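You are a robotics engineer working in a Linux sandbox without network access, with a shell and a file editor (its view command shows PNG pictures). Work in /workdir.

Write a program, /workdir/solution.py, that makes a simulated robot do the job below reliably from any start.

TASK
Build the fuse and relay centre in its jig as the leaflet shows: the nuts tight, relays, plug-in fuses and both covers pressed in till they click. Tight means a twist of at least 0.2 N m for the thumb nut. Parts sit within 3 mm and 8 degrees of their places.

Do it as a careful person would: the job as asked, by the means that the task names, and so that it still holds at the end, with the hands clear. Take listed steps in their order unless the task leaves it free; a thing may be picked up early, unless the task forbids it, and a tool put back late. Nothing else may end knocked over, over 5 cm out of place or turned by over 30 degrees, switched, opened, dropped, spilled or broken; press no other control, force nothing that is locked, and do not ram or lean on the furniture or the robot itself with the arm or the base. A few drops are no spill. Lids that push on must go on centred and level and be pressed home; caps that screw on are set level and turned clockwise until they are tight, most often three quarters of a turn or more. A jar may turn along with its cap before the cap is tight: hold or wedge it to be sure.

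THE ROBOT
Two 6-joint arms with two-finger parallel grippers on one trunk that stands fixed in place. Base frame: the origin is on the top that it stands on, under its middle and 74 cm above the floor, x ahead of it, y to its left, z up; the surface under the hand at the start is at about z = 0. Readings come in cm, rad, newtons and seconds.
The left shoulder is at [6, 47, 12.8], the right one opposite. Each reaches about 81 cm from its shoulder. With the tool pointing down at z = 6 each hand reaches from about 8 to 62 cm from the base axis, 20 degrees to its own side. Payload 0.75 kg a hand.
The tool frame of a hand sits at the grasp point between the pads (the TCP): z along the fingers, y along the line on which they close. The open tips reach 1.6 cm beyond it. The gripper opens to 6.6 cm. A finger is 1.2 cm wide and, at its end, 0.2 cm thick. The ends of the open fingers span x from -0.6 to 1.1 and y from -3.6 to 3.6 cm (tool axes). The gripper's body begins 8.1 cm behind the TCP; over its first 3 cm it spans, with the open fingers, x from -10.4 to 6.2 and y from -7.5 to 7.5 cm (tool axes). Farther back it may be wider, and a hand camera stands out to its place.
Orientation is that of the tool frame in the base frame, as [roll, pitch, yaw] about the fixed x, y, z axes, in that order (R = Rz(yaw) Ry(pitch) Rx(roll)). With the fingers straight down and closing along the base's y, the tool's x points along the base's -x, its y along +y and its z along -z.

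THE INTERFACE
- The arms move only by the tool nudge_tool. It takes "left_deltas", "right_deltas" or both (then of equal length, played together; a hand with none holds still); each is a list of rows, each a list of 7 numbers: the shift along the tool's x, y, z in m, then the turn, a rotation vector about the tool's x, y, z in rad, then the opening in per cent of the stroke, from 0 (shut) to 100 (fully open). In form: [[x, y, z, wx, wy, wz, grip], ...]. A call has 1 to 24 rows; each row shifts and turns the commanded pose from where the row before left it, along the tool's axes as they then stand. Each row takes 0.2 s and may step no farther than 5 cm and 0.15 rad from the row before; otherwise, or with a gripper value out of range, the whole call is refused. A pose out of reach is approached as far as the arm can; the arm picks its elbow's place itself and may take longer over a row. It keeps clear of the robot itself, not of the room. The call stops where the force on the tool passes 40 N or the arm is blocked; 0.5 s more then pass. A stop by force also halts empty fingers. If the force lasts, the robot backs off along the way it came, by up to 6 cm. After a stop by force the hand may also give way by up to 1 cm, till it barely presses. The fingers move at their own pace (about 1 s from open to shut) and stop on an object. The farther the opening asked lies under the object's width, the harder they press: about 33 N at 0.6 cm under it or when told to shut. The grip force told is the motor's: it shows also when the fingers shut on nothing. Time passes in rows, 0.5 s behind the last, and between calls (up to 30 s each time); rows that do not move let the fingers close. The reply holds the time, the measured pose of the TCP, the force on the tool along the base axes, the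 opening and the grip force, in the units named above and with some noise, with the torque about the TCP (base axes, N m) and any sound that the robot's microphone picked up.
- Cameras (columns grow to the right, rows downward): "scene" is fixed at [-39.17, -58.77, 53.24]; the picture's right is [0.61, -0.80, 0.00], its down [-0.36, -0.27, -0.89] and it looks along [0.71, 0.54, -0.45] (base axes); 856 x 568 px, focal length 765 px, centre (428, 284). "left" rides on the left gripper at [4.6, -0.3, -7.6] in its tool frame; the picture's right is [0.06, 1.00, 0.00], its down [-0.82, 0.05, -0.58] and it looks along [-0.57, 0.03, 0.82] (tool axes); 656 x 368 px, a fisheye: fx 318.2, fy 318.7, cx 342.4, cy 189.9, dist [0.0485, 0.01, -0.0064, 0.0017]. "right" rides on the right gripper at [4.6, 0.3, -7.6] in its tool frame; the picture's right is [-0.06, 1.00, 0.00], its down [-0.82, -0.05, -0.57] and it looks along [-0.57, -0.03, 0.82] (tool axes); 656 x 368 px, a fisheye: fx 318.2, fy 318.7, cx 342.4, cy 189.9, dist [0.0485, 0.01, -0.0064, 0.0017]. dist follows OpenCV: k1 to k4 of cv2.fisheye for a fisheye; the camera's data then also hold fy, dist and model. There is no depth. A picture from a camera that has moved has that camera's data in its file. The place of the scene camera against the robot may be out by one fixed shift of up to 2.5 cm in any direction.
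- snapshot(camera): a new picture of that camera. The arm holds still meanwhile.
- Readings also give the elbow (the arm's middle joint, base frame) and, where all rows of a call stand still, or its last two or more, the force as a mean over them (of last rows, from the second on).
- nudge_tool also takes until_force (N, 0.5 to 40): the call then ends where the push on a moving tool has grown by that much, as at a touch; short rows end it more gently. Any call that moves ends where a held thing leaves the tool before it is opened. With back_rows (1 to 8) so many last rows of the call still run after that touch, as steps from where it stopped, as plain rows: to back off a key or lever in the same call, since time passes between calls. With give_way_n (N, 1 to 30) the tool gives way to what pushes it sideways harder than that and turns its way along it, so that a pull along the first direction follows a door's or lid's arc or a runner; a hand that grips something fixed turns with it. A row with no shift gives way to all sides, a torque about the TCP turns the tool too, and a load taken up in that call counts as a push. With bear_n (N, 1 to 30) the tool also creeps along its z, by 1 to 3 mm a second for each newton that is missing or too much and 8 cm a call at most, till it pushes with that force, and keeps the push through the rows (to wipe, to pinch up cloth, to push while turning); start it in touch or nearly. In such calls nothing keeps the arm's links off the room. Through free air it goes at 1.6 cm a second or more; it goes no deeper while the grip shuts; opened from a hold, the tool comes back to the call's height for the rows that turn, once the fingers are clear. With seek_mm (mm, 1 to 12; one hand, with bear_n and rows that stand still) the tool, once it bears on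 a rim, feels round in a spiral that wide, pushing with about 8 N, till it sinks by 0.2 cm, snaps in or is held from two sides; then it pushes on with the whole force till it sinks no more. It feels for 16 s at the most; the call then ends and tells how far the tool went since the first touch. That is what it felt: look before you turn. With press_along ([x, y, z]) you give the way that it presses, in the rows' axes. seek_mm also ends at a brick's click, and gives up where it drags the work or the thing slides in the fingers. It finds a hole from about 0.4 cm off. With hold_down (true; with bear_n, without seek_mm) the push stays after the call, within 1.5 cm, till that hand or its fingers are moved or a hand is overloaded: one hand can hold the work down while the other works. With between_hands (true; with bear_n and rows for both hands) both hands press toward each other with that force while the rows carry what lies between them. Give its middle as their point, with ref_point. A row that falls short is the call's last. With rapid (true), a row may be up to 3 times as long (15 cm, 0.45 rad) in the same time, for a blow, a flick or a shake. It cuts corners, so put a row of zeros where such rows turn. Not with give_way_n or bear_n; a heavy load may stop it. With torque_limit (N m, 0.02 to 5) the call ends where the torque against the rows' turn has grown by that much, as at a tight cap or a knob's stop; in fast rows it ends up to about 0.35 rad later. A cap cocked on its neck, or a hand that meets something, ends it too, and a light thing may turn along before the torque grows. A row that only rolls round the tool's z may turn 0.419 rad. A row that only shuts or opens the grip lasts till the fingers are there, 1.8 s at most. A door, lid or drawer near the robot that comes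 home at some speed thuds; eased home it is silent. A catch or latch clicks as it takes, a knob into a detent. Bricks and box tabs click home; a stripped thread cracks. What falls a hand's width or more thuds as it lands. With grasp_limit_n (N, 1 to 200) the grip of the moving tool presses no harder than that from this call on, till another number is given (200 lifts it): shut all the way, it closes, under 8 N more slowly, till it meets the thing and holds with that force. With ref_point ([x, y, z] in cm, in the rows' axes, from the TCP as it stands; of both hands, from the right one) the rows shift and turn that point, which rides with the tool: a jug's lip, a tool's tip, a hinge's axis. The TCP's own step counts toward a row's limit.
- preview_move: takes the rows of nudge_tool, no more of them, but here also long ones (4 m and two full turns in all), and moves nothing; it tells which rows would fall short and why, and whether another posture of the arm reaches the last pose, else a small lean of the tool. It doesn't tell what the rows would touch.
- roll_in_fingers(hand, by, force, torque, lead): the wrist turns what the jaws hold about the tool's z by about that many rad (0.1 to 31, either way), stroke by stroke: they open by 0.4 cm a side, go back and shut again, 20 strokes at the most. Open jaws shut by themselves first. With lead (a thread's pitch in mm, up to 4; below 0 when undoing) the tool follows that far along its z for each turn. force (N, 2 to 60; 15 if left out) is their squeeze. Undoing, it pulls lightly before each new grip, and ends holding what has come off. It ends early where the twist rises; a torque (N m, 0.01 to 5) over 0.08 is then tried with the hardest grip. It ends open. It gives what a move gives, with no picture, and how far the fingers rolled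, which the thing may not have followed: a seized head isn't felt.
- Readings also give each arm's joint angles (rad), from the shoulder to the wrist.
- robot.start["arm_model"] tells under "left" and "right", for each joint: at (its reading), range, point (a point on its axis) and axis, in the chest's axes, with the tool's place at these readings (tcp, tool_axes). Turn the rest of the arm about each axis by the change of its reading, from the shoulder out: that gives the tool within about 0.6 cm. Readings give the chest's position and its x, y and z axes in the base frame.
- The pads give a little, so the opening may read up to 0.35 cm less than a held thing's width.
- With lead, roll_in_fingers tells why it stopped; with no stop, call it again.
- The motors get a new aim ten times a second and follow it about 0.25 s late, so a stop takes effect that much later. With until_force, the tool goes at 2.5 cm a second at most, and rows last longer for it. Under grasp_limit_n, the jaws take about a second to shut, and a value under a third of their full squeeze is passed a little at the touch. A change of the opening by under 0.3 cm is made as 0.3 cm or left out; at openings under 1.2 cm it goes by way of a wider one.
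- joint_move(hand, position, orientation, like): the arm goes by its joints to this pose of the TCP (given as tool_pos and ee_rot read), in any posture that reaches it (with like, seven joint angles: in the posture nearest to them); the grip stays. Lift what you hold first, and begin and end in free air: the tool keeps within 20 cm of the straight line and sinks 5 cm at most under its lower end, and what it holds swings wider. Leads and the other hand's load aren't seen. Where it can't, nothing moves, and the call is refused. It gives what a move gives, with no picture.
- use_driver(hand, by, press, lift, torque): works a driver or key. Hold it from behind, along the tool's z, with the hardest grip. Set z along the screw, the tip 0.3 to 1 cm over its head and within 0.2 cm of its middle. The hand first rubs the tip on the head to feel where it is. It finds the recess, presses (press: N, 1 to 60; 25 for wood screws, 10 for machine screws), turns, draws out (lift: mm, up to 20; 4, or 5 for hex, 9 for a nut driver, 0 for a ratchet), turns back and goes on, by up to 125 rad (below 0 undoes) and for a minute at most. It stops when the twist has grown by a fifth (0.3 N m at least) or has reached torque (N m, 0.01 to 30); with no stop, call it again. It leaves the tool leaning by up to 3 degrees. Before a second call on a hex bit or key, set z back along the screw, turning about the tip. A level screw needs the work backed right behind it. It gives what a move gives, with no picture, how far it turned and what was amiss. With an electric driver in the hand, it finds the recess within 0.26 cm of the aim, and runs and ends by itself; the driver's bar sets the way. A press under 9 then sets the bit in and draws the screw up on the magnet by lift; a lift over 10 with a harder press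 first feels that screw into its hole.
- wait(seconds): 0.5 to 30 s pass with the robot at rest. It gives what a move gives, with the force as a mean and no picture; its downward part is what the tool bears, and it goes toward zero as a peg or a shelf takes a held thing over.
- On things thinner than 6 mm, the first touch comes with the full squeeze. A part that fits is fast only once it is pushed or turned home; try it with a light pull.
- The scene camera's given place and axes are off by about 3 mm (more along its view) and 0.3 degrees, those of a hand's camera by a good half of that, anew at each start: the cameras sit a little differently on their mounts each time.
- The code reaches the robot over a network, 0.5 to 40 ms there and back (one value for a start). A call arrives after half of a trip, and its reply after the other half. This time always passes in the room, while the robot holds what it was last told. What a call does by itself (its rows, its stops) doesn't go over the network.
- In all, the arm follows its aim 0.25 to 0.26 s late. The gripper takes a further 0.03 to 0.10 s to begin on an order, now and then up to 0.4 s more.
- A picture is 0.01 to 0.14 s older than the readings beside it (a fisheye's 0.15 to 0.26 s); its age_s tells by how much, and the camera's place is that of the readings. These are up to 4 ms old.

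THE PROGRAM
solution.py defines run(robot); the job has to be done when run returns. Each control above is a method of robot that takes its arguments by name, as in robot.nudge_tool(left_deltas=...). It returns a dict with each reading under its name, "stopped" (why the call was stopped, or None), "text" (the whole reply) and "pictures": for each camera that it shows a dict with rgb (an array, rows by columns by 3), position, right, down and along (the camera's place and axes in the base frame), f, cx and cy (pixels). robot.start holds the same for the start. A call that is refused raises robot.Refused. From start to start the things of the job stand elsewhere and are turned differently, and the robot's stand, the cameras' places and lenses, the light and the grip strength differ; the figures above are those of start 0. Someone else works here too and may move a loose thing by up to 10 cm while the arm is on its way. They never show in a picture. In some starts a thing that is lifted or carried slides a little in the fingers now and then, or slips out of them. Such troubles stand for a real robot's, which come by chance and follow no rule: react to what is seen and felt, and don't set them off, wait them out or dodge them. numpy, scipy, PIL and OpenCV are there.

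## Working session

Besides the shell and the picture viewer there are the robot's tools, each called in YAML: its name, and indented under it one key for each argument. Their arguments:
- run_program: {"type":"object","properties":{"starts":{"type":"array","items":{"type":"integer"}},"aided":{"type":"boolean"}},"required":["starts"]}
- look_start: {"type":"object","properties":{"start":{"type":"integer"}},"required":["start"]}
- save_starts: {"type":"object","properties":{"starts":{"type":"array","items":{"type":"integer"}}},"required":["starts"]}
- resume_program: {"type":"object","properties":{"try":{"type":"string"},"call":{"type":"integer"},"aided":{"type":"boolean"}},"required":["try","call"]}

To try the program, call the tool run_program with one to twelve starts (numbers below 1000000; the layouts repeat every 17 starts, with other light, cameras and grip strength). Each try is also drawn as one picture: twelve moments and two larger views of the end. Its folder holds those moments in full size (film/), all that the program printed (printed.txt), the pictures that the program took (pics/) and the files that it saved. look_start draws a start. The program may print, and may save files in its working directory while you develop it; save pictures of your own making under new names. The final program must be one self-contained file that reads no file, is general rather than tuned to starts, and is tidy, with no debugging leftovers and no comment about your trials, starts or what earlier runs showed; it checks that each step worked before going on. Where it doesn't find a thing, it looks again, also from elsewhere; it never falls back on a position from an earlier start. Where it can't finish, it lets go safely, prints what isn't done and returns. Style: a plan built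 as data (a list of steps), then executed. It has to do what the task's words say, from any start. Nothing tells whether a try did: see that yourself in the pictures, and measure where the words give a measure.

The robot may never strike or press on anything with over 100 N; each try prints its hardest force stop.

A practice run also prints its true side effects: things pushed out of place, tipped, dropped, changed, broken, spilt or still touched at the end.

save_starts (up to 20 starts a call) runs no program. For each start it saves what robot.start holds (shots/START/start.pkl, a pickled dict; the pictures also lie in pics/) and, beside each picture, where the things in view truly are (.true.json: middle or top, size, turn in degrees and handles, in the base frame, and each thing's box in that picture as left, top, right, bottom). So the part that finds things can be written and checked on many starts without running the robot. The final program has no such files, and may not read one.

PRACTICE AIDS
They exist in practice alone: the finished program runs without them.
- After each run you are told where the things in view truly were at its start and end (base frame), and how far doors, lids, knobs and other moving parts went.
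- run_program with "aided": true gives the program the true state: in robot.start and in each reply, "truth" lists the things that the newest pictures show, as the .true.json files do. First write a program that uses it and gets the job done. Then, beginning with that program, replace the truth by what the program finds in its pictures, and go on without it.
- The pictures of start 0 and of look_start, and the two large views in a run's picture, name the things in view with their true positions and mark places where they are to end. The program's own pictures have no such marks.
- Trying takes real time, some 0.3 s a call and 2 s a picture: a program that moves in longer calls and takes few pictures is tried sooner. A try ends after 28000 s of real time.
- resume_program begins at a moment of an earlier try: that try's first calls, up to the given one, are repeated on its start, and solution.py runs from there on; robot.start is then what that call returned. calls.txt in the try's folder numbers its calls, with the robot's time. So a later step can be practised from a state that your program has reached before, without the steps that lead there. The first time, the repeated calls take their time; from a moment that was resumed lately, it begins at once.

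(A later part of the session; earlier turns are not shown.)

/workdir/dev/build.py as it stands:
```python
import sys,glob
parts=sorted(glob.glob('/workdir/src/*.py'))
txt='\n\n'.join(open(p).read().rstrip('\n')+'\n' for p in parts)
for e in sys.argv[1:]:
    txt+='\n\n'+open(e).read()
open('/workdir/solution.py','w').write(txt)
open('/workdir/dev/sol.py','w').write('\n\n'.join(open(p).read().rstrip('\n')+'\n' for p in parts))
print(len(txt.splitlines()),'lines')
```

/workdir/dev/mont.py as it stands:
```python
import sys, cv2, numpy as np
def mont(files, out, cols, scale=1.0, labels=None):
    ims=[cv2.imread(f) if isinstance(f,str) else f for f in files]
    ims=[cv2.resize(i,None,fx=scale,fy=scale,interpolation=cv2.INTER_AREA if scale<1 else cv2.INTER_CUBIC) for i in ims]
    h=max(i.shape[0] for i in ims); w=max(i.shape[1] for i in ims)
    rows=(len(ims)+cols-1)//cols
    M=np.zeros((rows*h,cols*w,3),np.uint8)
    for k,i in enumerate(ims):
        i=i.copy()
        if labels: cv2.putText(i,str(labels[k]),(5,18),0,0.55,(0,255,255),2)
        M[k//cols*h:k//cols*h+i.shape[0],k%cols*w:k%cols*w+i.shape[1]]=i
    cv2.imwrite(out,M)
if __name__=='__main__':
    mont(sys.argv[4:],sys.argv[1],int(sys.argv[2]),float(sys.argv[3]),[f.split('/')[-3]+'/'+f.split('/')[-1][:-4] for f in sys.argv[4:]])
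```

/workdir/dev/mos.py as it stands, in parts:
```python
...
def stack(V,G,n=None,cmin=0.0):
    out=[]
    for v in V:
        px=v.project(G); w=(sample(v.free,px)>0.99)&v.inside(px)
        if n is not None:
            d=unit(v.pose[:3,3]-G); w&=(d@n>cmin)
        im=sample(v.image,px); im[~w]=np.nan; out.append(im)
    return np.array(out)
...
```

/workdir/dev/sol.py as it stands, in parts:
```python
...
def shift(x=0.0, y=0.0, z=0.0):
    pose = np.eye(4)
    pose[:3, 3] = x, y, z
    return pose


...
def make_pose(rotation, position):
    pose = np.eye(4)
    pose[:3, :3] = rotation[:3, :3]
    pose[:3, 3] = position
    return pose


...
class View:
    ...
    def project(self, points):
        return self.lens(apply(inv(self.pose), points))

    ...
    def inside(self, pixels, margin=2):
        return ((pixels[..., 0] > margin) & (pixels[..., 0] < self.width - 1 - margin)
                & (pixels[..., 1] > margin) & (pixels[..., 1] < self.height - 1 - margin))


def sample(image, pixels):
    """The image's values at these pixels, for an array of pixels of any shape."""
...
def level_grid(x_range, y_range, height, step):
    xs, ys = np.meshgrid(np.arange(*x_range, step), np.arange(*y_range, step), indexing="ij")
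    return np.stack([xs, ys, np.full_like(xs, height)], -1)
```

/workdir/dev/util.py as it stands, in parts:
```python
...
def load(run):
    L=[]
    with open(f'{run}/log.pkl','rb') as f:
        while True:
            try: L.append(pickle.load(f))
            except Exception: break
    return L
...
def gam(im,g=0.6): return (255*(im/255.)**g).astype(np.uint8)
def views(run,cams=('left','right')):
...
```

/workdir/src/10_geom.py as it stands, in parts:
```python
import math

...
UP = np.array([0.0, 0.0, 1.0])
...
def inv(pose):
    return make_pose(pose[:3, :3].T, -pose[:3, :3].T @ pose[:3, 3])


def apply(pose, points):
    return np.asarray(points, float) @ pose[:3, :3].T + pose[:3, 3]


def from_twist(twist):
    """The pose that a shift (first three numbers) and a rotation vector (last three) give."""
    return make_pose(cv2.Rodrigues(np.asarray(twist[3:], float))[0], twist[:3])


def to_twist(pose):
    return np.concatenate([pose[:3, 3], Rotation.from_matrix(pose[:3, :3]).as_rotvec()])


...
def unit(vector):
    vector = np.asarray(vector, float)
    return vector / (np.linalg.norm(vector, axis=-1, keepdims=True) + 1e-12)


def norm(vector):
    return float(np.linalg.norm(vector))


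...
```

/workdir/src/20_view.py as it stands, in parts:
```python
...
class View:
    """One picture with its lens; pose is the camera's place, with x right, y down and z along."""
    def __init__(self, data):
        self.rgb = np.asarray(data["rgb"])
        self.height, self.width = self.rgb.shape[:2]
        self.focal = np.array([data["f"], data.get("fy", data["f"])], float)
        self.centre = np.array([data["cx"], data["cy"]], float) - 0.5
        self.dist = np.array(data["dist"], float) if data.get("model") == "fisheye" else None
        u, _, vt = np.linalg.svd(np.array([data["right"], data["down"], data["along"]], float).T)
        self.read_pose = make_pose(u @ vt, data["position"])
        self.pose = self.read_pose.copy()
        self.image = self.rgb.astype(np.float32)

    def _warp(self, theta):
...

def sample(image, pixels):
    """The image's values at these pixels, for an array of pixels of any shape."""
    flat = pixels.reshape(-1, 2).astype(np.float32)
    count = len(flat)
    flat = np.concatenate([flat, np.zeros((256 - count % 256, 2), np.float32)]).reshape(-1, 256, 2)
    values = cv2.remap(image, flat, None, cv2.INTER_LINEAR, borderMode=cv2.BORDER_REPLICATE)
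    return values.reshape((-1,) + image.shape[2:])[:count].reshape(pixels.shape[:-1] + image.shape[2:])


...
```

View /workdir/tmp/a.png

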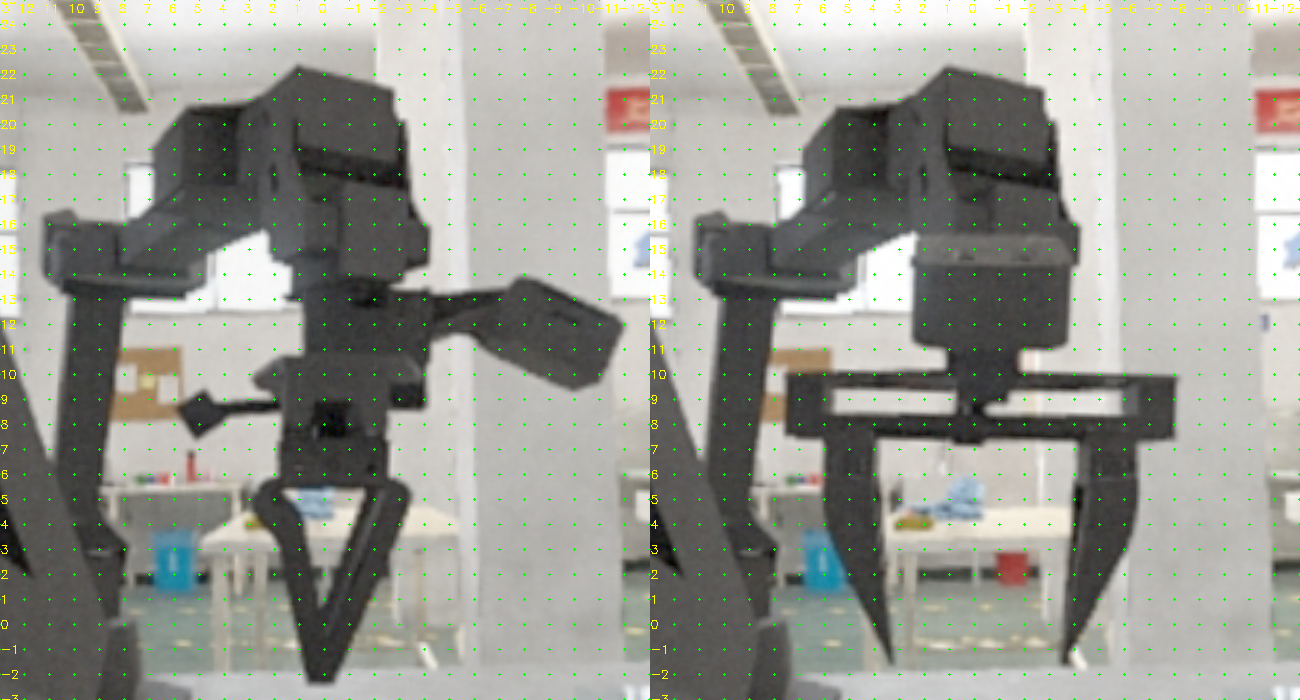

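View /workdir/tmp/b.png

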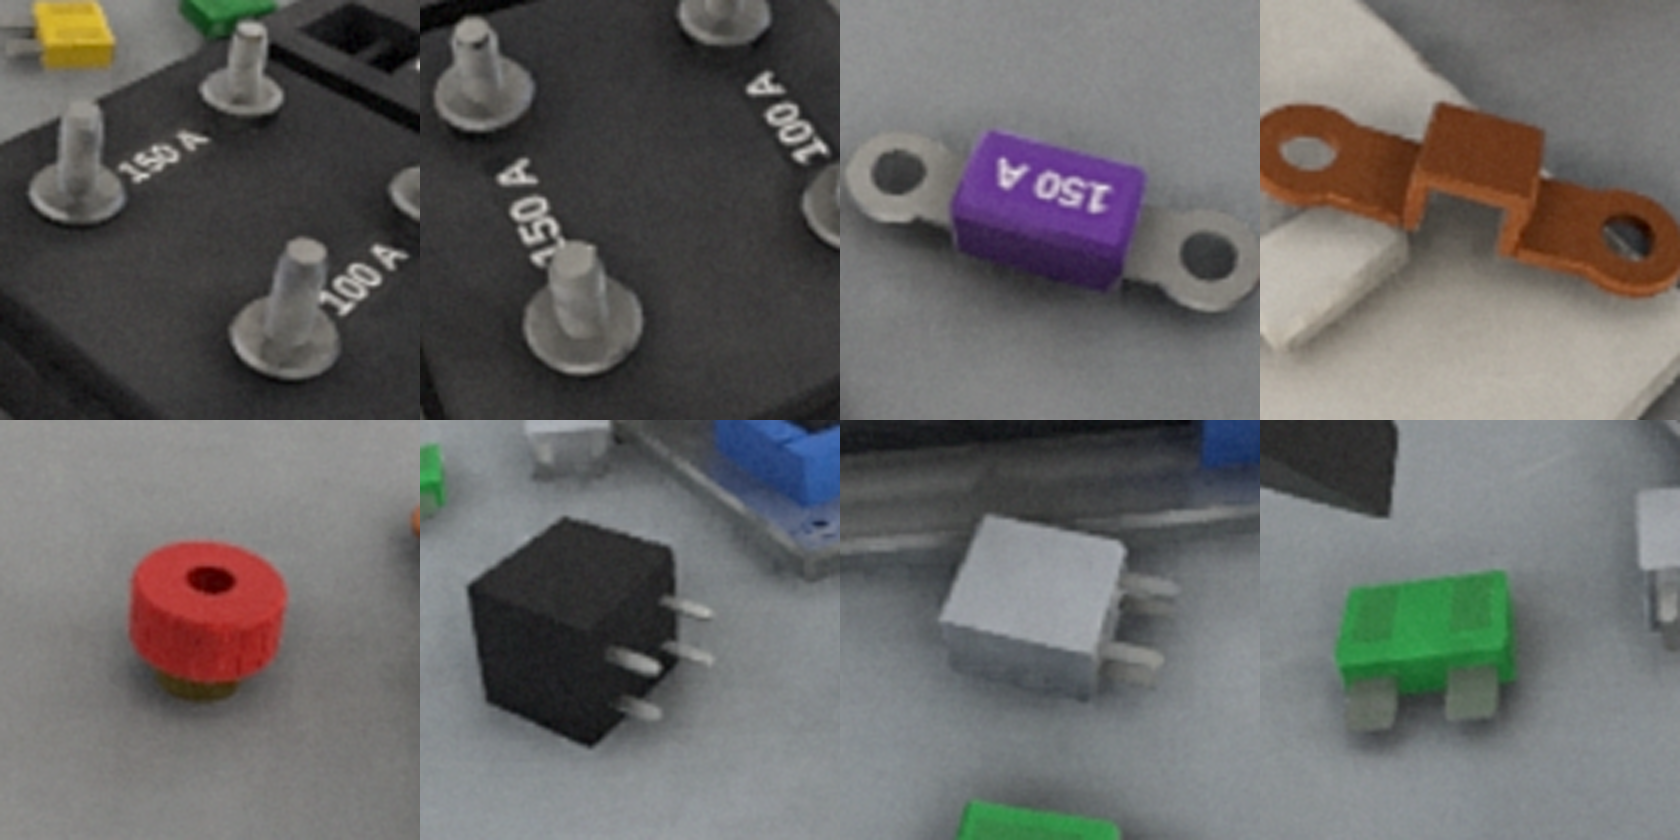

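```bash
cd /workdir
cat > src/30_shapes.py <<'E'
# ---------------------------------------------------------------- shapes

# How each paint shows at an outline: the mix of red, green and blue that is higher inside than outside.
PROBES = {
    "red": (1.0, -0.5, -0.5), "orange": (1.0, -0.1, -0.9), "copper": (1.3, -0.3, -1.0),
    "yellow": (0.5, 0.5, -1.0), "green": (-0.8, 1.2, -0.4), "blue": (-1.0, -0.1, 1.1),
    "purple": (0.4, -1.3, 0.9), "dark": (-0.5, -0.5, -0.5), "bright": (0.5, 0.5, 0.5), "plain": (0.0, 0.0, 0.0),
}


class Solid:
    """A convex prism over an outline that runs counterclockwise; taper shrinks its top."""

    def __init__(self, outline, bottom, top, paint="plain", taper=1.0, weight=1.0):
        outline = np.array(outline, float)
        middle = outline.mean(0)
        self.sides = len(outline)
        self.corners = np.vstack([np.c_[outline, np.full(self.sides, bottom)],
                                  np.c_[middle + (outline - middle) * taper, np.full(self.sides, top)]])
        self.paint, self.weight = paint, weight

    def moved(self, pose):
        other = copy.copy(self)
        other.corners = apply(pose, self.corners)
        return other

    def planes(self):
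        """Outward normals and distances of the side faces, then of the bottom and the top."""
        low, high = self.corners[:self.sides], self.corners[self.sides:]
        normals = unit(np.cross(np.roll(low, -1, 0) - low, high - low))
        axis = unit(np.cross(low[1] - low[0], low[2] - low[1]))
        normals = np.vstack([normals, -axis, axis])
        return normals, np.sum(normals * np.vstack([low, low[0], high[0]]), 1)

    def edges(self):
        """Each edge's ends, the normals of its two faces, and whether it only shows as an outline."""
        normals, n = self.planes()[0], self.sides
        for i in range(n):
            j = (i + 1) % n
            yield self.corners[i], self.corners[j], normals[i], normals[n], False
            yield self.corners[n + i], self.corners[n + j], normals[i], normals[n + 1], False
            yield self.corners[j], self.corners[n + j], normals[i], normals[j], normals[i] @ normals[j] > 0.8


def block(x, y, z, paint="plain", weight=1.0):
    """A box over three ranges; a single number is a size about zero."""
    (x0, x1), (y0, y1), (z0, z1) = [(-r / 2, r / 2) if np.isscalar(r) else sorted(r) for r in (x, y, z)]
    return Solid([(x0, y0), (x1, y0), (x1, y1), (x0, y1)], z0, z1, paint, weight=weight)


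def circle(x, y, radius, count=20):
    turns = np.arange(count) * 2 * math.pi / count
    return np.c_[x + radius * np.cos(turns), y + radius * np.sin(turns)]


def disc(x, y, radius, z, paint="plain", taper=1.0, weight=1.0):
    return Solid(circle(x, y, radius), z[0], z[1], paint, taper, weight)


class Bodies:
    """Several solids, for asking what they hide and how far points are from them."""

    def __init__(self, solids=()):
        planes = [solid.planes() for solid in solids]
        self.normals = np.vstack([p[0] for p in planes] + [np.zeros((0, 3))])
        self.offsets = np.concatenate([p[1] for p in planes] + [np.zeros(0)])
        self.firsts = np.cumsum([0] + [len(p[1]) for p in planes])[:-1]

    def moved(self, pose, grow=0.0):
        other = copy.copy(self)
        other.normals = self.normals @ pose[:3, :3].T
        other.offsets = self.offsets + other.normals @ pose[:3, 3] + grow
        return other

    def distance(self, points):
        if not len(self.firsts):
            return np.full(len(points), 99.0)
        return np.maximum.reduceat(points @ self.normals.T - self.offsets, self.firsts, axis=1).min(1)

    def hide(self, points, eye):
        if not len(self.firsts) or not len(points):
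            return np.zeros(len(points), bool)
        start = points @ self.normals.T - self.offsets + 0.015
        fall = start - (self.normals @ eye - self.offsets + 0.015)
        crossing = start / np.where(np.abs(fall) < 1e-9, 1e-9, fall)
        enter = np.maximum.reduceat(np.where(fall >= 0, crossing, 0.0), self.firsts, axis=1)
        leave = np.minimum.reduceat(np.where(fall < 0, crossing, 1.0), self.firsts, axis=1)
        return (np.maximum(enter, 0.0) < leave).any(1)


class Shape:
    """A rigid thing as the cameras see it: solids, marks drawn on their faces, and printed labels.

    A mark is (outline, height, paint, facing); the paint tells how its inside differs from the face.
    A label is (x, y, z, half height, half width).
    """

    def __init__(self, solids, marks=(), labels=(), step=0.3):
        self.solids = list(solids)
        self.bodies = Bodies(self.solids)
        self.labels = np.array(labels, float).reshape(-1, 5)
        rows = []
        for solid in self.solids:
            if solid.weight > 0:
                rows += [(*edge, solid.corners.mean(0), solid.paint, solid.weight) for edge in solid.edges()]
        for outline, height, paint, facing in marks:
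            ring = np.c_[outline, np.full(len(outline), height)]
            for a, b in zip(ring, np.roll(ring, -1, 0)):
                rows.append((a, b, facing * UP, -facing * UP, None, ring.mean(0), paint, 1.0))
        counts = [max(1, round(norm(row[1] - row[0]) / step)) for row in rows]
        shares = np.concatenate([(np.arange(n) + 0.5) / n for n in counts] + [np.zeros(0)])[:, None]

        def column(values):
            return np.repeat(np.array(values), counts, axis=0)

        if rows:
            starts, ends = column([row[0] for row in rows]), column([row[1] for row in rows])
            self.points = starts + (ends - starts) * shares
            self.tangents = unit(ends - starts)
            self.faces = column([row[2:4] for row in rows])
            self.is_mark = column([row[4] is None for row in rows])
            self.is_smooth = column([bool(row[4]) for row in rows])
            self.middles = column([row[5] for row in rows])
            self.probes = column([PROBES[row[6]] for row in rows])
            lengths = column([min(1.0, norm(row[1] - row[0]) / step) for row in rows])
            self.weights = column([row[7] for row in rows]) * lengths

    def at(self, pose):
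        return [solid.moved(pose) for solid in self.solids]

    def seen_from(self, eye):
        """The edge points that show from a place in the shape's own frame, and which of them are outlines."""
        facing = np.einsum("nij,nj->ni", self.faces, unit(eye - self.points))
        outline = facing[:, 0] * facing[:, 1] < 0
        shown = np.where(self.is_mark, facing[:, 0] > 0.15, outline | ((facing.min(1) > 0.12) & ~self.is_smooth))
        index = np.flatnonzero(shown)
        index = index[~self.bodies.hide(self.points[index], eye)]
        return index, outline[index]


# ---------------------------------------------------------------- fitting shapes to pictures

def trace_edges(view, shape, pose, reach, hiders=()):
    """Looks across each visible edge for the picture's own edge.

    Gives the points, the directions looked in, how many pixels off each edge was found, its weight
    by the model and how clear it is (0 to 1).
    """
    eye = view.pose[:3, 3]
    index, outline = shape.seen_from(apply(inv(pose), eye))
    points = apply(pose, shape.points[index])
    pixels = view.project(points)
    keep = view.shows(pixels, points)
    for bodies in hiders:
        keep[keep] = ~bodies.hide(points[keep], eye)
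    index, outline, points, pixels = index[keep], outline[keep], points[keep], pixels[keep]
    along = view.project(points + 0.05 * shape.tangents[index] @ pose[:3, :3].T) - pixels
    foreshortening = np.linalg.norm(along, axis=1) / 0.05 * np.linalg.norm(points - eye, axis=1) / view.focal[0]
    along = unit(along)
    across = np.c_[-along[:, 1], along[:, 0]]
    inward = view.project(points + 0.02 * (apply(pose, shape.middles[index]) - points)) - pixels
    across *= np.where(np.sum(across * inward, 1) > 0, 1.0, -1.0)[:, None]
    steps = np.arange(-reach - 1.5, reach + 1.6, 0.5)
    grid = (pixels[:, None, None] + steps[None, :, None, None] * across[:, None, None]
            + np.array([-1.5, 0.0, 1.5])[None, None, :, None] * along[:, None, None])
    profile = sample(view.image, grid).mean(2)
    slope = ndimage.gaussian_filter1d(profile, 1.5, axis=1, order=1, mode="nearest")[:, 2:-2] * 2
    level = ndimage.uniform_filter1d(profile.mean(2), 7, axis=1, mode="nearest")[:, 2:-2]
    steps = steps[2:-2]
    probes = shape.probes[index] * outline[:, None]
    response = np.where(probes.any(1)[:, None], np.einsum("nsc,nc->ns", slope, probes), np.linalg.norm(slope, axis=2))
    peaks = (response[:, 1:-1] >= response[:, :-2]) & (response[:, 1:-1] > response[:, 2:])
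    strength = np.clip(response / (0.07 * level + 2.5), 0, None)[:, 1:-1]
    clarity = strength ** 2 / (1 + strength ** 2) * peaks
    best = np.argmax(clarity * np.exp(-0.5 * (steps[1:-1] / reach) ** 2), axis=1)
    rows = np.arange(len(best))
    before, top, after = (response[rows, best + k] for k in range(3))
    offsets = steps[best + 1] + 0.25 * np.clip((before - after) / np.minimum(before - 2 * top + after, -1e-6), -1, 1)
    weights = shape.weights[index] * np.where(outline, 1.0, 0.4) * np.minimum(foreshortening, 1.0)
    return points, across, offsets, weights, clarity[rows, best]


def trace_labels(view, shape, pose, hiders=()):
    """The same for white labels on a dark face, by their centres of brightness."""
    points, across, offsets = [], [], []
    for x, y, z, half_x, half_y in shape.labels:
        middle = np.array([x, y, z])
        window = level_grid((-half_x - 0.18, half_x + 0.181), (-half_y - 0.18, half_y + 0.181), 0.0, 0.06).reshape(-1, 3)
        window -= window.mean(0)
        probe = apply(pose, middle + window[::7])
        if not view.shows(view.project(probe), probe).all() or any(b.hide(probe, view.pose[:3, 3]).any() for b in hiders):
            continue
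        found = middle.copy()
        for _ in range(3):
            values = sample(view.grey, view.project(apply(pose, found + window)))
            low, high = np.percentile(values, (15, 97))
            ink = np.clip(values - low - 0.25 * (high - low), 0, None) + 1e-6
            found = found + ink @ window / ink.sum()
        spread = np.sqrt(ink @ window[:, :2] ** 2 / ink.sum()) / (half_x, half_y)
        if high > 1.7 * low and norm(found - middle) < 0.4 and np.all((spread > 0.45) & (spread < 0.78)):
            points += [apply(pose, middle)] * 2
            across += [(1.0, 0.0), (0.0, 1.0)]
            offsets += list(view.project(apply(pose, found)) - view.project(points[-1]))
    count = len(offsets)
    return np.reshape(points, (-1, 3)), np.reshape(across, (-1, 2)), np.array(offsets), np.full(count, 6.0), np.ones(count)


class Fit:
    """A fitted pose; score is the share of the visible edges found in place, seen is how much was visible."""

    def __init__(self, pose, score, seen, information):
        self.pose, self.score, self.seen, self.information = pose, score, seen, information


def fit_shape(views, shape, pose, frame, spread, reaches=(6, 4, 2.5, 2), hiders=(), start=None):
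    """Moves a shape onto its edges in the pictures. It may leave pose by about spread along and about frame's axes."""
    stiffness = np.diag(1 / np.square(spread))
    back = inv(frame)
    current = pose if start is None else start
    score, seen, information = 0.0, 0.0, stiffness
    for reach in reaches:
        jacobians, found = [], []
        for view in views:
            traces = [trace_edges(view, shape, current, reach, hiders), trace_labels(view, shape, current, hiders)]
            points, across, *rest = (np.concatenate(part) for part in zip(*traces))
            pixels = view.project(points)
            slopes = np.stack([np.sum((view.project(points + 0.01 * axis) - pixels) * across, 1) / 0.01
                               for axis in frame[:3, :3].T], 1)
            jacobians.append(np.hstack([slopes, np.cross(apply(back, points), slopes)]))
            found.append(rest)
        jacobian = np.vstack(jacobians)
        offsets, weights, clarity = (np.concatenate(part) for part in zip(*found))
        if len(offsets) < 6:
            return Fit(current, 0.0, 0.0, stiffness)
        gone = to_twist(back @ current @ inv(pose) @ frame)
        step = np.zeros(6)
        for width in np.linspace(reach, max(0.7, reach / 4), 5):
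            trust = weights * clarity / (1 + ((offsets - jacobian @ step) / width) ** 2) ** 2 / max(1.0, reach / 2) ** 2
            information = jacobian.T @ (jacobian * trust[:, None])
            step = np.linalg.solve(information + stiffness, jacobian.T @ (trust * offsets) - stiffness @ gone)
        current = frame @ from_twist(step) @ back @ current
        seen = float(weights.sum())
        score = float(weights @ (clarity * np.exp(-0.5 * (offsets - jacobian @ step) ** 2)) / (seen + 1e-6))
    return Fit(current, score, seen, information)
E
sed -i 's/^import math$/import copy\nimport math/' src/10_geom.py
cat >> dev/util.py <<'E'
def draw(v,shape,pose,im=None,k=3,col=(0,255,0),hiders=()):
    from sol import apply,inv
    if im is None: im=cv2.resize(gam(v.rgb[:,:,::-1].copy(),0.7),None,fx=k,fy=k,interpolation=cv2.INTER_CUBIC)
    idx,o=shape.seen_from(apply(inv(pose),v.pose[:3,3])); P=apply(pose,shape.points[idx]); px=v.project(P)
    keep=v.inside(px)
    for b in hiders: keep&=~b.hide(P,v.pose[:3,3])
    sh=v.shows(px,P)
    for p,s in zip(px[keep],sh[keep]): cv2.circle(im,(int((p[0]+.5)*k),int((p[1]+.5)*k)),1,col if s else (0,0,255),-1 if k>1 else 0)
    return im
def crop(im,px,k,r):
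    H,W=im.shape[:2]; pad=cv2.copyMakeBorder(im,r*k,r*k,r*k,r*k,cv2.BORDER_CONSTANT)
    x,y=int(np.clip(px[0],0,W/k))*k,int(np.clip(px[1],0,H/k))*k
    return pad[y:y+2*r*k,x:x+2*r*k][::-1,::-1].copy()
E
python3 - <<'E'
import sys; sys.path.insert(0,'dev')
from util import *; from sol import *
V={v.n:v for v in views('runs/006_start17')}
ims=[]
for n in (6,15):
    v=V[n]; print(v.rep['left_grip_width'])
    im=cv2.resize(gam(v.rgb[:,:,::-1].copy(),.6),None,fx=2,fy=2,interpolation=cv2.INTER_CUBIC)
    for x in range(0,656,20):
        for y in range(0,368,20): cv2.circle(im,(2*x,2*y),1,(0,255,0),-1)
    for x in range(0,656,40): cv2.putText(im,str(x),(2*x-10,12),0,.45,(0,0,255),1)
    for y in range(0,368,40): cv2.putText(im,str(y),(0,2*y+4),0,.45,(0,0,255),1)
    ims.append(im[150:])
cv2.imwrite('tmp/a.png',np.vstack(ims))
E
```

```text
6.6
2.01
```

View /workdir/tmp/a.png

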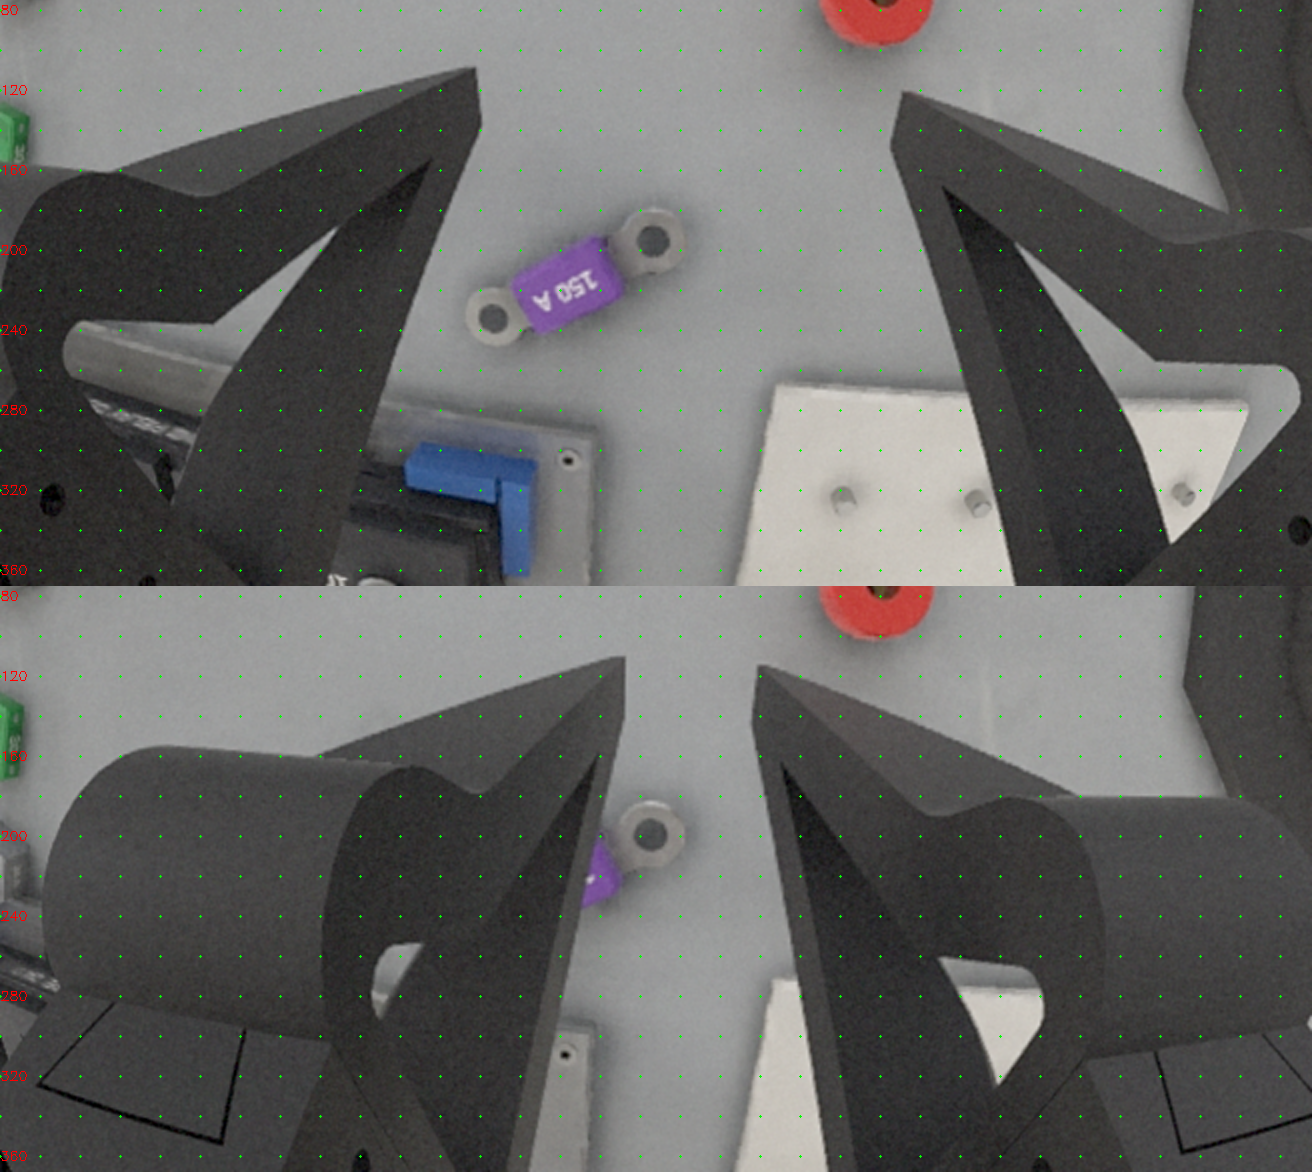

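```bash
cd /workdir; python3 dev/build.py >/dev/null; cat > tmp/f.py <<'E'
import sys; sys.path.insert(0,'dev')
from util import *; from sol import *
from scipy.optimize import least_squares
V=views('runs/006_start17')[:14]
for v in V:
    h=v.hand; r=v.rep; T=make_pose(Rotation.from_euler('xyz',r[h+'_ee_rot']).as_matrix(),r[h+'_tool_pos']); v.pose=inv(T)@v.read_pose; v.w=r[h+'_grip_width']
a,b=V[0],V[3]
def tri(o):
    f=lambda x: np.concatenate([v.project(np.array([x[0],s*(v.w/2+x[1])+x[3],x[2]]))-p for v,s,p in o])
    r=least_squares(f,[0,0,0,0]); print(r.x,abs(r.fun).max())
tri([(a,-1,(237,109)),(b,-1,(312,111)),(a,1,(452,121)),(b,1,(379,115))])
tri([(a,-1,(240,137)),(b,-1,(312,140)),(a,1,(445,148)),(b,1,(376,144))])
tri([(a,-1,(215,155)),(b,-1,(298,162)),(a,1,(471,168)),(b,1,(391,163))])
tri([(a,-1,(103,173)),(b,-1,(239,179)),(a,1,(590,197)),(b,1,(468,190))])
tri([(a,-1,(50,161)),(b,-1,(205,165)),(a,1,(635,189)),(b,1,(505,181))])
# parametric silhouettes
masks=[]
for v in V:
    g=cv2.GaussianBlur(v.image.mean(2),(0,0),1); masks.append(cv2.resize((g<0.55*np.percentile(g,80)).astype(np.float32),None,fx=.5,fy=.5,interpolation=cv2.INTER_AREA))
def secs(x): return [(x[0],x[1],x[2],0,x[3]),(-3.0,x[4],x[5],x[6],x[7])],[(x[8],x[9],x[10],x[11],x[12]),(-5.4,x[13],x[14],x[15],x[16])],[(-5.4,x[13],x[17],x[15],x[16]),(-7.5,x[13],x[17],x[15],x[16])]
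def render(v,x,dy):
    m=np.zeros((184*2,328*2),np.uint8)
    for s in(-1,1):
        for A in secs(x):
            R=[np.array([(x0,y0,z),(x1,y0,z),(x1,y1,z),(x0,y1,z)]) for z,x0,x1,y0,y1 in A]
            t=np.linspace(0,1,6)[:-1,None]
            for F in [R[0],R[1]]+[np.array([R[0][i],R[0][(i+1)%4],R[1][(i+1)%4],R[1][i]]) for i in range(4)]:
                P=np.vstack([F[i]+(F[(i+1)%4]-F[i])*t for i in range(4)]); P[:,1]=s*(P[:,1]+v.w/2)+dy
                cv2.fillPoly(m,[np.int32(v.project(P)*8)],1,shift=3)
    return m
x=np.array([1.6,-.6,.6,.15,-2,2,0,2,-3,-2,2,0,2,-2.7,2.9,0,2.3,2.0,0,0])
def cost(x):
    c=0
    for v,m in zip(V,masks):
        r=cv2.resize(render(v,x,x[18+(v.hand=='right')]).astype(np.float32),None,fx=.5,fy=.5,interpolation=cv2.INTER_AREA)
        c+=(np.clip(m-r,0,1)*1.0+np.clip(r-m,0,1)*0.25)[40:].sum()
    return c
c=cost(x)
for st in (.3,.3,.15,.15,.07,.07,.03):
    for i in range(len(x)):
        for s in(st,-st):
            while True:
                y=x.copy(); y[i]+=s; d=cost(y)
                if d<c-1 and abs(y[i])<6: x,c=y,d
                else: break
print(c); [print(np.round(s,2).tolist()) for s in secs(x)]; print(x[18:])
ims=[]
for v in (V[0],V[2],V[3],V[7],V[10],V[11]):
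    im=gam(v.rgb[:,:,::-1].copy()); cs,_=cv2.findContours(render(v,x,x[18+(v.hand=='right')]),cv2.RETR_LIST,cv2.CHAIN_APPROX_NONE); cv2.drawContours(im,cs,-1,(0,255,0),1); ims.append(im)
mont(ims,'tmp/a.png',3,0.8)
E
time python3 tmp/f.py
```

```text
[ 1.169 -0.007  1.275  0.011] 0.33806402852553674
[ 0.189 -0.     1.318  0.018] 0.6736006997728339
[ 0.454  0.223 -0.375  0.018] 3.0328249233296845
[ 2.279  0.578 -4.13   0.035] 1.2991720760137468
[ 2.936  0.632 -4.868 -0.021] 1.3131264596064796
50644.375
[[2.95, 0.15, 0.6, 0.0, 0.18], [-3.0, -0.8, 2.0, 0.0, 2.15]]
[[-2.4, -5.45, 2.0, 0.37, 5.64], [-5.4, -4.95, 3.5, 0.45, 5.55]]
[[-5.4, -4.95, 1.4, 0.45, 5.55], [-7.5, -4.95, 1.4, 0.45, 5.55]]
[0.15 0.  ]
real	0m9.785s
user	0m9.685s
sys	0m0.232s
```

View /workdir/tmp/a.png

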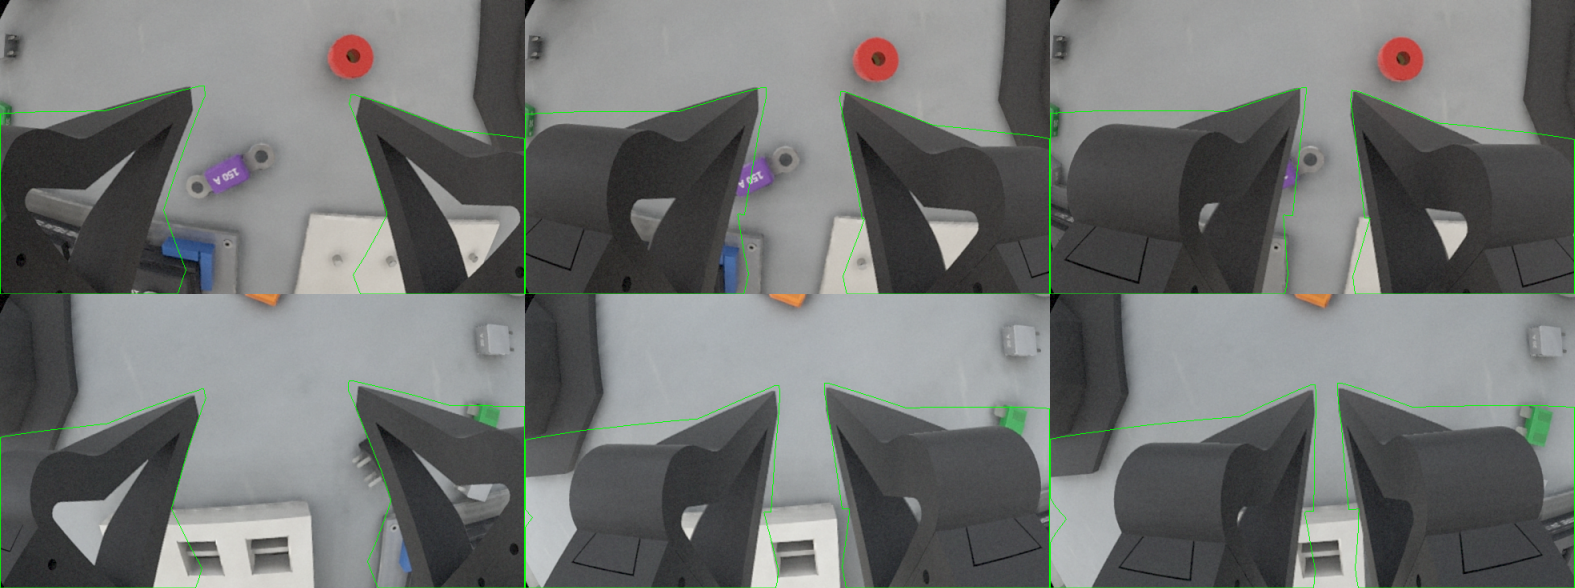

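```bash
cd /workdir
python3 - <<'E'
import re
p='src/30_shapes.py'; s=open(p).read()
s=s.replace('''    """A convex prism over an outline that runs counterclockwise; taper shrinks its top."""

    def __init__(self, outline, bottom, top, paint="plain", taper=1.0, weight=1.0):
        outline = np.array(outline, float)
        middle = outline.mean(0)
        self.sides = len(outline)
        self.corners = np.vstack([np.c_[outline, np.full(self.sides, bottom)],
                                  np.c_[middle + (outline - middle) * taper, np.full(self.sides, top)]])
''','''    """A convex prism over an outline that runs counterclockwise; its top may have another, parallel outline."""

    def __init__(self, outline, bottom, top, paint="plain", weight=1.0, top_outline=None):
        self.sides = len(outline)
        self.corners = np.vstack([np.c_[outline, np.full(self.sides, bottom)],
                                  np.c_[outline if top_outline is None else top_outline, np.full(self.sides, top)]])
''')
s=s.replace('''def block(x, y, z, paint="plain", weight=1.0):
    """A box over three ranges; a single number is a size about zero."""
    (x0, x1), (y0, y1), (z0, z1) = [(-r / 2, r / 2) if np.isscalar(r) else sorted(r) for r in (x, y, z)]
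    return Solid([(x0, y0), (x1, y0), (x1, y1), (x0, y1)], z0, z1, paint, weight=weight)
''','''def span(extent):
    """A range; a single number is a size about zero."""
    return (-extent / 2, extent / 2) if np.isscalar(extent) else sorted(extent)


def rectangle(x, y):
    (x0, x1), (y0, y1) = span(x), span(y)
    return np.array([(x0, y0), (x1, y0), (x1, y1), (x0, y1)], float)


def block(x, y, z, paint="plain", weight=1.0):
    return Solid(rectangle(x, y), *span(z), paint, weight)
''')
s=s.replace('''def disc(x, y, radius, z, paint="plain", taper=1.0, weight=1.0):
    return Solid(circle(x, y, radius), z[0], z[1], paint, taper, weight)
''','''def disc(x, y, radius, z, paint="plain", weight=1.0, top_radius=None):
    return Solid(circle(x, y, radius), *z, paint, weight, circle(x, y, top_radius or radius))
''')
s=s.replace('keep = view.shows(pixels, points)','keep = view.shows(pixels)').replace('view.shows(view.project(probe), probe)','view.shows(view.project(probe))')
open(p,'w').write(s)
p='src/20_view.py'; s=open(p).read()
s=s.replace('''        self.image = self.rgb.astype(np.float32)
''','''        self.free = np.ones((self.height, self.width), np.uint8)
        if self.dist is not None:
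            rows, columns = np.ogrid[:self.height, :self.width]
            self.free[np.hypot(columns - self.centre[0], rows - self.centre[1]) > 1.12 * self.focal[0]] = 0
        self.in_lens = self.free.copy()
        self.image = self._balanced()
        self.grey = self.image.mean(2)

    def _balanced(self):
        """The picture without its colour cast, judged by its large, nearly grey parts."""
        pixels = self.rgb[::4, ::4].reshape(-1, 3).astype(np.float32) + 1
        level = pixels.mean(1)
        greyish = (np.ptp(pixels, axis=1) < 0.35 * level) & (level > 45) & (pixels.max(1) < 245)
        cast = np.median(pixels[greyish] / level[greyish, None], axis=0) if greyish.sum() > 200 else np.ones(3)
        return self.rgb.astype(np.float32) / cast.astype(np.float32)
''')
s=s.replace('''

def sample(image''','''
    def shows(self, pixels):
        columns = np.clip(pixels[..., 0], 0, self.width - 1).astype(int)
        rows = np.clip(pixels[..., 1], 0, self.height - 1).astype(int)
        return self.inside(pixels) & (self.free[rows, columns] > 0)

    def cover(self, solids):
        """A mask of the pixels that these solids fill."""
        mask = np.zeros((self.height, self.width), np.uint8)
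        for solid in solids:
            n = solid.sides
            faces = [list(range(n)), list(range(n, 2 * n))] + [[i, (i + 1) % n, n + (i + 1) % n, n + i] for i in range(n)]
            shares = np.linspace(0, 1, 6 if n <= 6 else 2)[:-1, None]
            for face in faces:
                corners = solid.corners[face]
                ring = (corners[:, None] + (np.roll(corners, -1, 0) - corners)[:, None] * shares).reshape(-1, 3)
                cv2.fillPoly(mask, [np.int32(np.clip(self.project(ring), -3000, 3000) * 8)], 1, shift=3)
        return mask

    def unmasked(self):
        other = copy.copy(self)
        other.free = self.in_lens
        return other


def sample(image''',1)
open(p,'w').write(s)
E
sed -i 's/sh=v.shows(px,P)/sh=v.shows(px)/' dev/util.py
cat > dev/ba.py <<'E'
import sys; sys.path.insert(0,'/workdir/dev')
from util import *; from sol import *
from scipy.spatial import cKDTree
def ba(build,P,items,fixed=(),rounds=5,prior=0.15,first=(6,4,2.5,2),minscore=0.3,verbose=True,each=None):
    """items: dicts view, pose(prior), frame, spread, hiders, [args]; P dict of params"""
    keys=[k for k in P if k not in fixed]; P=dict(P); P0=dict(P)
    for rnd in range(rounds):
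        H=np.eye(len(keys))/prior**2; g=np.array([P0[k]-P[k] for k in keys])/prior**2; cache={}; sc=[]
        for it in items:
            a=it.get('args',())
            if a not in cache:
                S=build(P,*a); D=[]
                for k in keys:
                    for e in (1e-4,-1e-4):
                        S2=build({**P,k:P[k]+e},*a)
                        if len(S2.points)==len(S.points): break
                    D.append((np.vstack([S2.points,S2.labels[:,:3]])-np.vstack([S.points,S.labels[:,:3]]))/e)
                cache[a]=(S,np.array(D),cKDTree(np.vstack([S.points,S.labels[:,:3]])))
            S,D,tree=cache[a]; v=it['view']; hid=it.get('hiders',())
            f=fit_shape([v],S,it['pose'],it['frame'],it['spread'],first if rnd==0 else (3,2),hid,start=it.get('fit')); it['fit']=f.pose; it['f']=f; it['S']=S; sc.append(f.score)
            if f.score<minscore: continue
            tr=[trace_edges(v,S,f.pose,4 if rnd<2 else 2.5,hid),trace_labels(v,S,f.pose,hid)]
            pts,ac,off,w,cl=(np.concatenate(p) for p in zip(*tr)); idx=tree.query(apply(inv(f.pose),pts))[1]
            px=v.project(pts); sl=np.stack([((v.project(pts+0.01*ax)-px)*ac).sum(1)/0.01 for ax in np.eye(3)],1)
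            F=it['frame']; sf=sl@F[:3,:3]; Jp=np.hstack([sf,np.cross(apply(inv(F),pts),sf)])
            Jm=np.einsum('knc,nc->nk',D[:,idx],sl@f.pose[:3,:3]); t=w*cl/(1+(off/(2 if rnd<2 else 1.2))**2)
            St=np.diag(1/np.square(it['spread'])); gone=to_twist(inv(F)@f.pose@inv(it['pose'])@F)
            A=Jp.T@(Jp*t[:,None])+St; B=Jp.T@(Jm*t[:,None]); bp=Jp.T@(t*off)-St@gone
            H+=Jm.T@(Jm*t[:,None])-B.T@np.linalg.solve(A,B); g+=Jm.T@(t*off)-B.T@np.linalg.solve(A,bp)
        d=np.linalg.solve(H,g)
        for k,x in zip(keys,d): P[k]+=x*(1.0)
        if verbose: print(rnd,'score',np.round(np.percentile(sc,[10,50,90]),2),'maxstep',abs(d).max().round(3),flush=True)
    print({k:round(float(v),2) for k,v in P.items()})
    return P
E
python3 dev/build.py >/dev/null; cat > tmp/f.py <<'E'
import sys; sys.path.insert(0,'dev')
from ba import *
def build(P,w):
    S=[]
    for s in(-1,1):
        y=lambda a,b:(s*(w/2+a),s*(w/2+b))
        S.append(Solid(rectangle((P['x0'],P['x1']),y(P['y0'],P['y1'])),-2.3,P['zt'],'dark',1,rectangle((P['a0'],P['a1']),y(P['b0'],P['b1']))))
    sh=Shape(S,step=0.15); sh.weights=sh.weights*(sh.points[:,2]>-2.2)*(abs(sh.faces[:,:,1]).max(1)*0+1)
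    old=sh.seen_from
    def sf(eye):
        i,o=old(eye); return i[o],o[o]
    sh.seen_from=sf
    return sh
P=dict(zt=1.35,a0=.15,a1=1.17,b0=0,b1=.08,x0=-1.3,x1=1.85,y0=.35,y1=1.9)
items=[]
def add(v,r,h):
    T=make_pose(Rotation.from_euler('xyz',r[h+'_ee_rot']).as_matrix(),r[h+'_tool_pos']); v.pose=inv(T)@v.read_pose
    items.append(dict(view=v,pose=np.eye(4),frame=shift(*v.pose[:3,3]),spread=[.12,.12,.12,.002,.002,.002],args=(round(r[h+'_grip_width'],1),)))
for s in range(20):
    d=pickle.load(open(f'shots/{s}/start.pkl','rb'))
    for h in('left','right'): add(View(d['pictures'][h]),d,h)
for v in views('runs/006_start17')[:14]:
    if v.rep[v.hand+'_grip_width']>1.5: add(v,v.rep,v.hand)
P=ba(build,P,items,first=(10,6,4,2.5,2),prior=0.5,rounds=6)
D=np.array([to_twist(it['fit'])[:3] for it in items]); print(D[:40].mean(0),D[:40].std(0)); print(D[40:])
print([round(it['f'].score,2) for it in items])
mont([draw(it['view'],it['S'],it['fit'],k=2)[150:600,200:1150] for it in (items[0],items[7],items[43],items[48])],'tmp/a.png',2,0.8)
E
time python3 tmp/f.py
```

```text
0 score [0.3  0.77 0.81] maxstep 0.234
1 score [0.28 0.58 0.96] maxstep 0.064
2 score [0.29 0.92 0.96] maxstep 0.048
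3 score [0.33 0.93 0.96] maxstep 0.047
4 score [0.33 0.93 0.96] maxstep 0.002
5 score [0.33 0.93 0.96] maxstep 0.001
{'zt': 1.44, 'a0': -0.06, 'a1': 0.93, 'b0': -0.01, 'b1': 0.16, 'x0': -1.38, 'x1': 1.67, 'y0': 0.36, 'y1': 1.85}
[-0.022 -0.003 -0.012] [0.178 0.102 0.147]
[[ 0.228  0.019 -0.046]
 [ 0.226  0.016 -0.037]
 [ 0.23   0.015 -0.044]
 [ 0.223  0.01  -0.046]
 [ 0.212  0.027 -0.032]
 [-0.022 -0.015  0.101]
 [ 0.002 -0.033  0.136]
 [ 0.013 -0.044  0.117]
 [ 0.016 -0.046  0.096]
 [ 0.01  -0.035  0.138]]
[0.96, 0.26, 0.95, 0.27, 0.41, 0.93, 0.96, 0.34, 0.58, 0.91, 0.93, 0.9, 0.93, 0.25, 0.44, 0.92, 0.96, 0.96, 0.89, 0.97, 0.46, 0.18, 0.95, 0.95, 0.95, 0.29, 0.97, 0.96, 0.95, 0.93, 0.96, 0.96, 0.97, 0.44, 0.96, 0.95, 0.45, 0.9, 0.9, 0.92, 0.96, 0.96, 0.95, 0.93, 0.97, 0.86, 0.96, 0.96, 0.95, 0.88]
real	0m4.595s
user	0m3.962s
sys	0m0.539s
```

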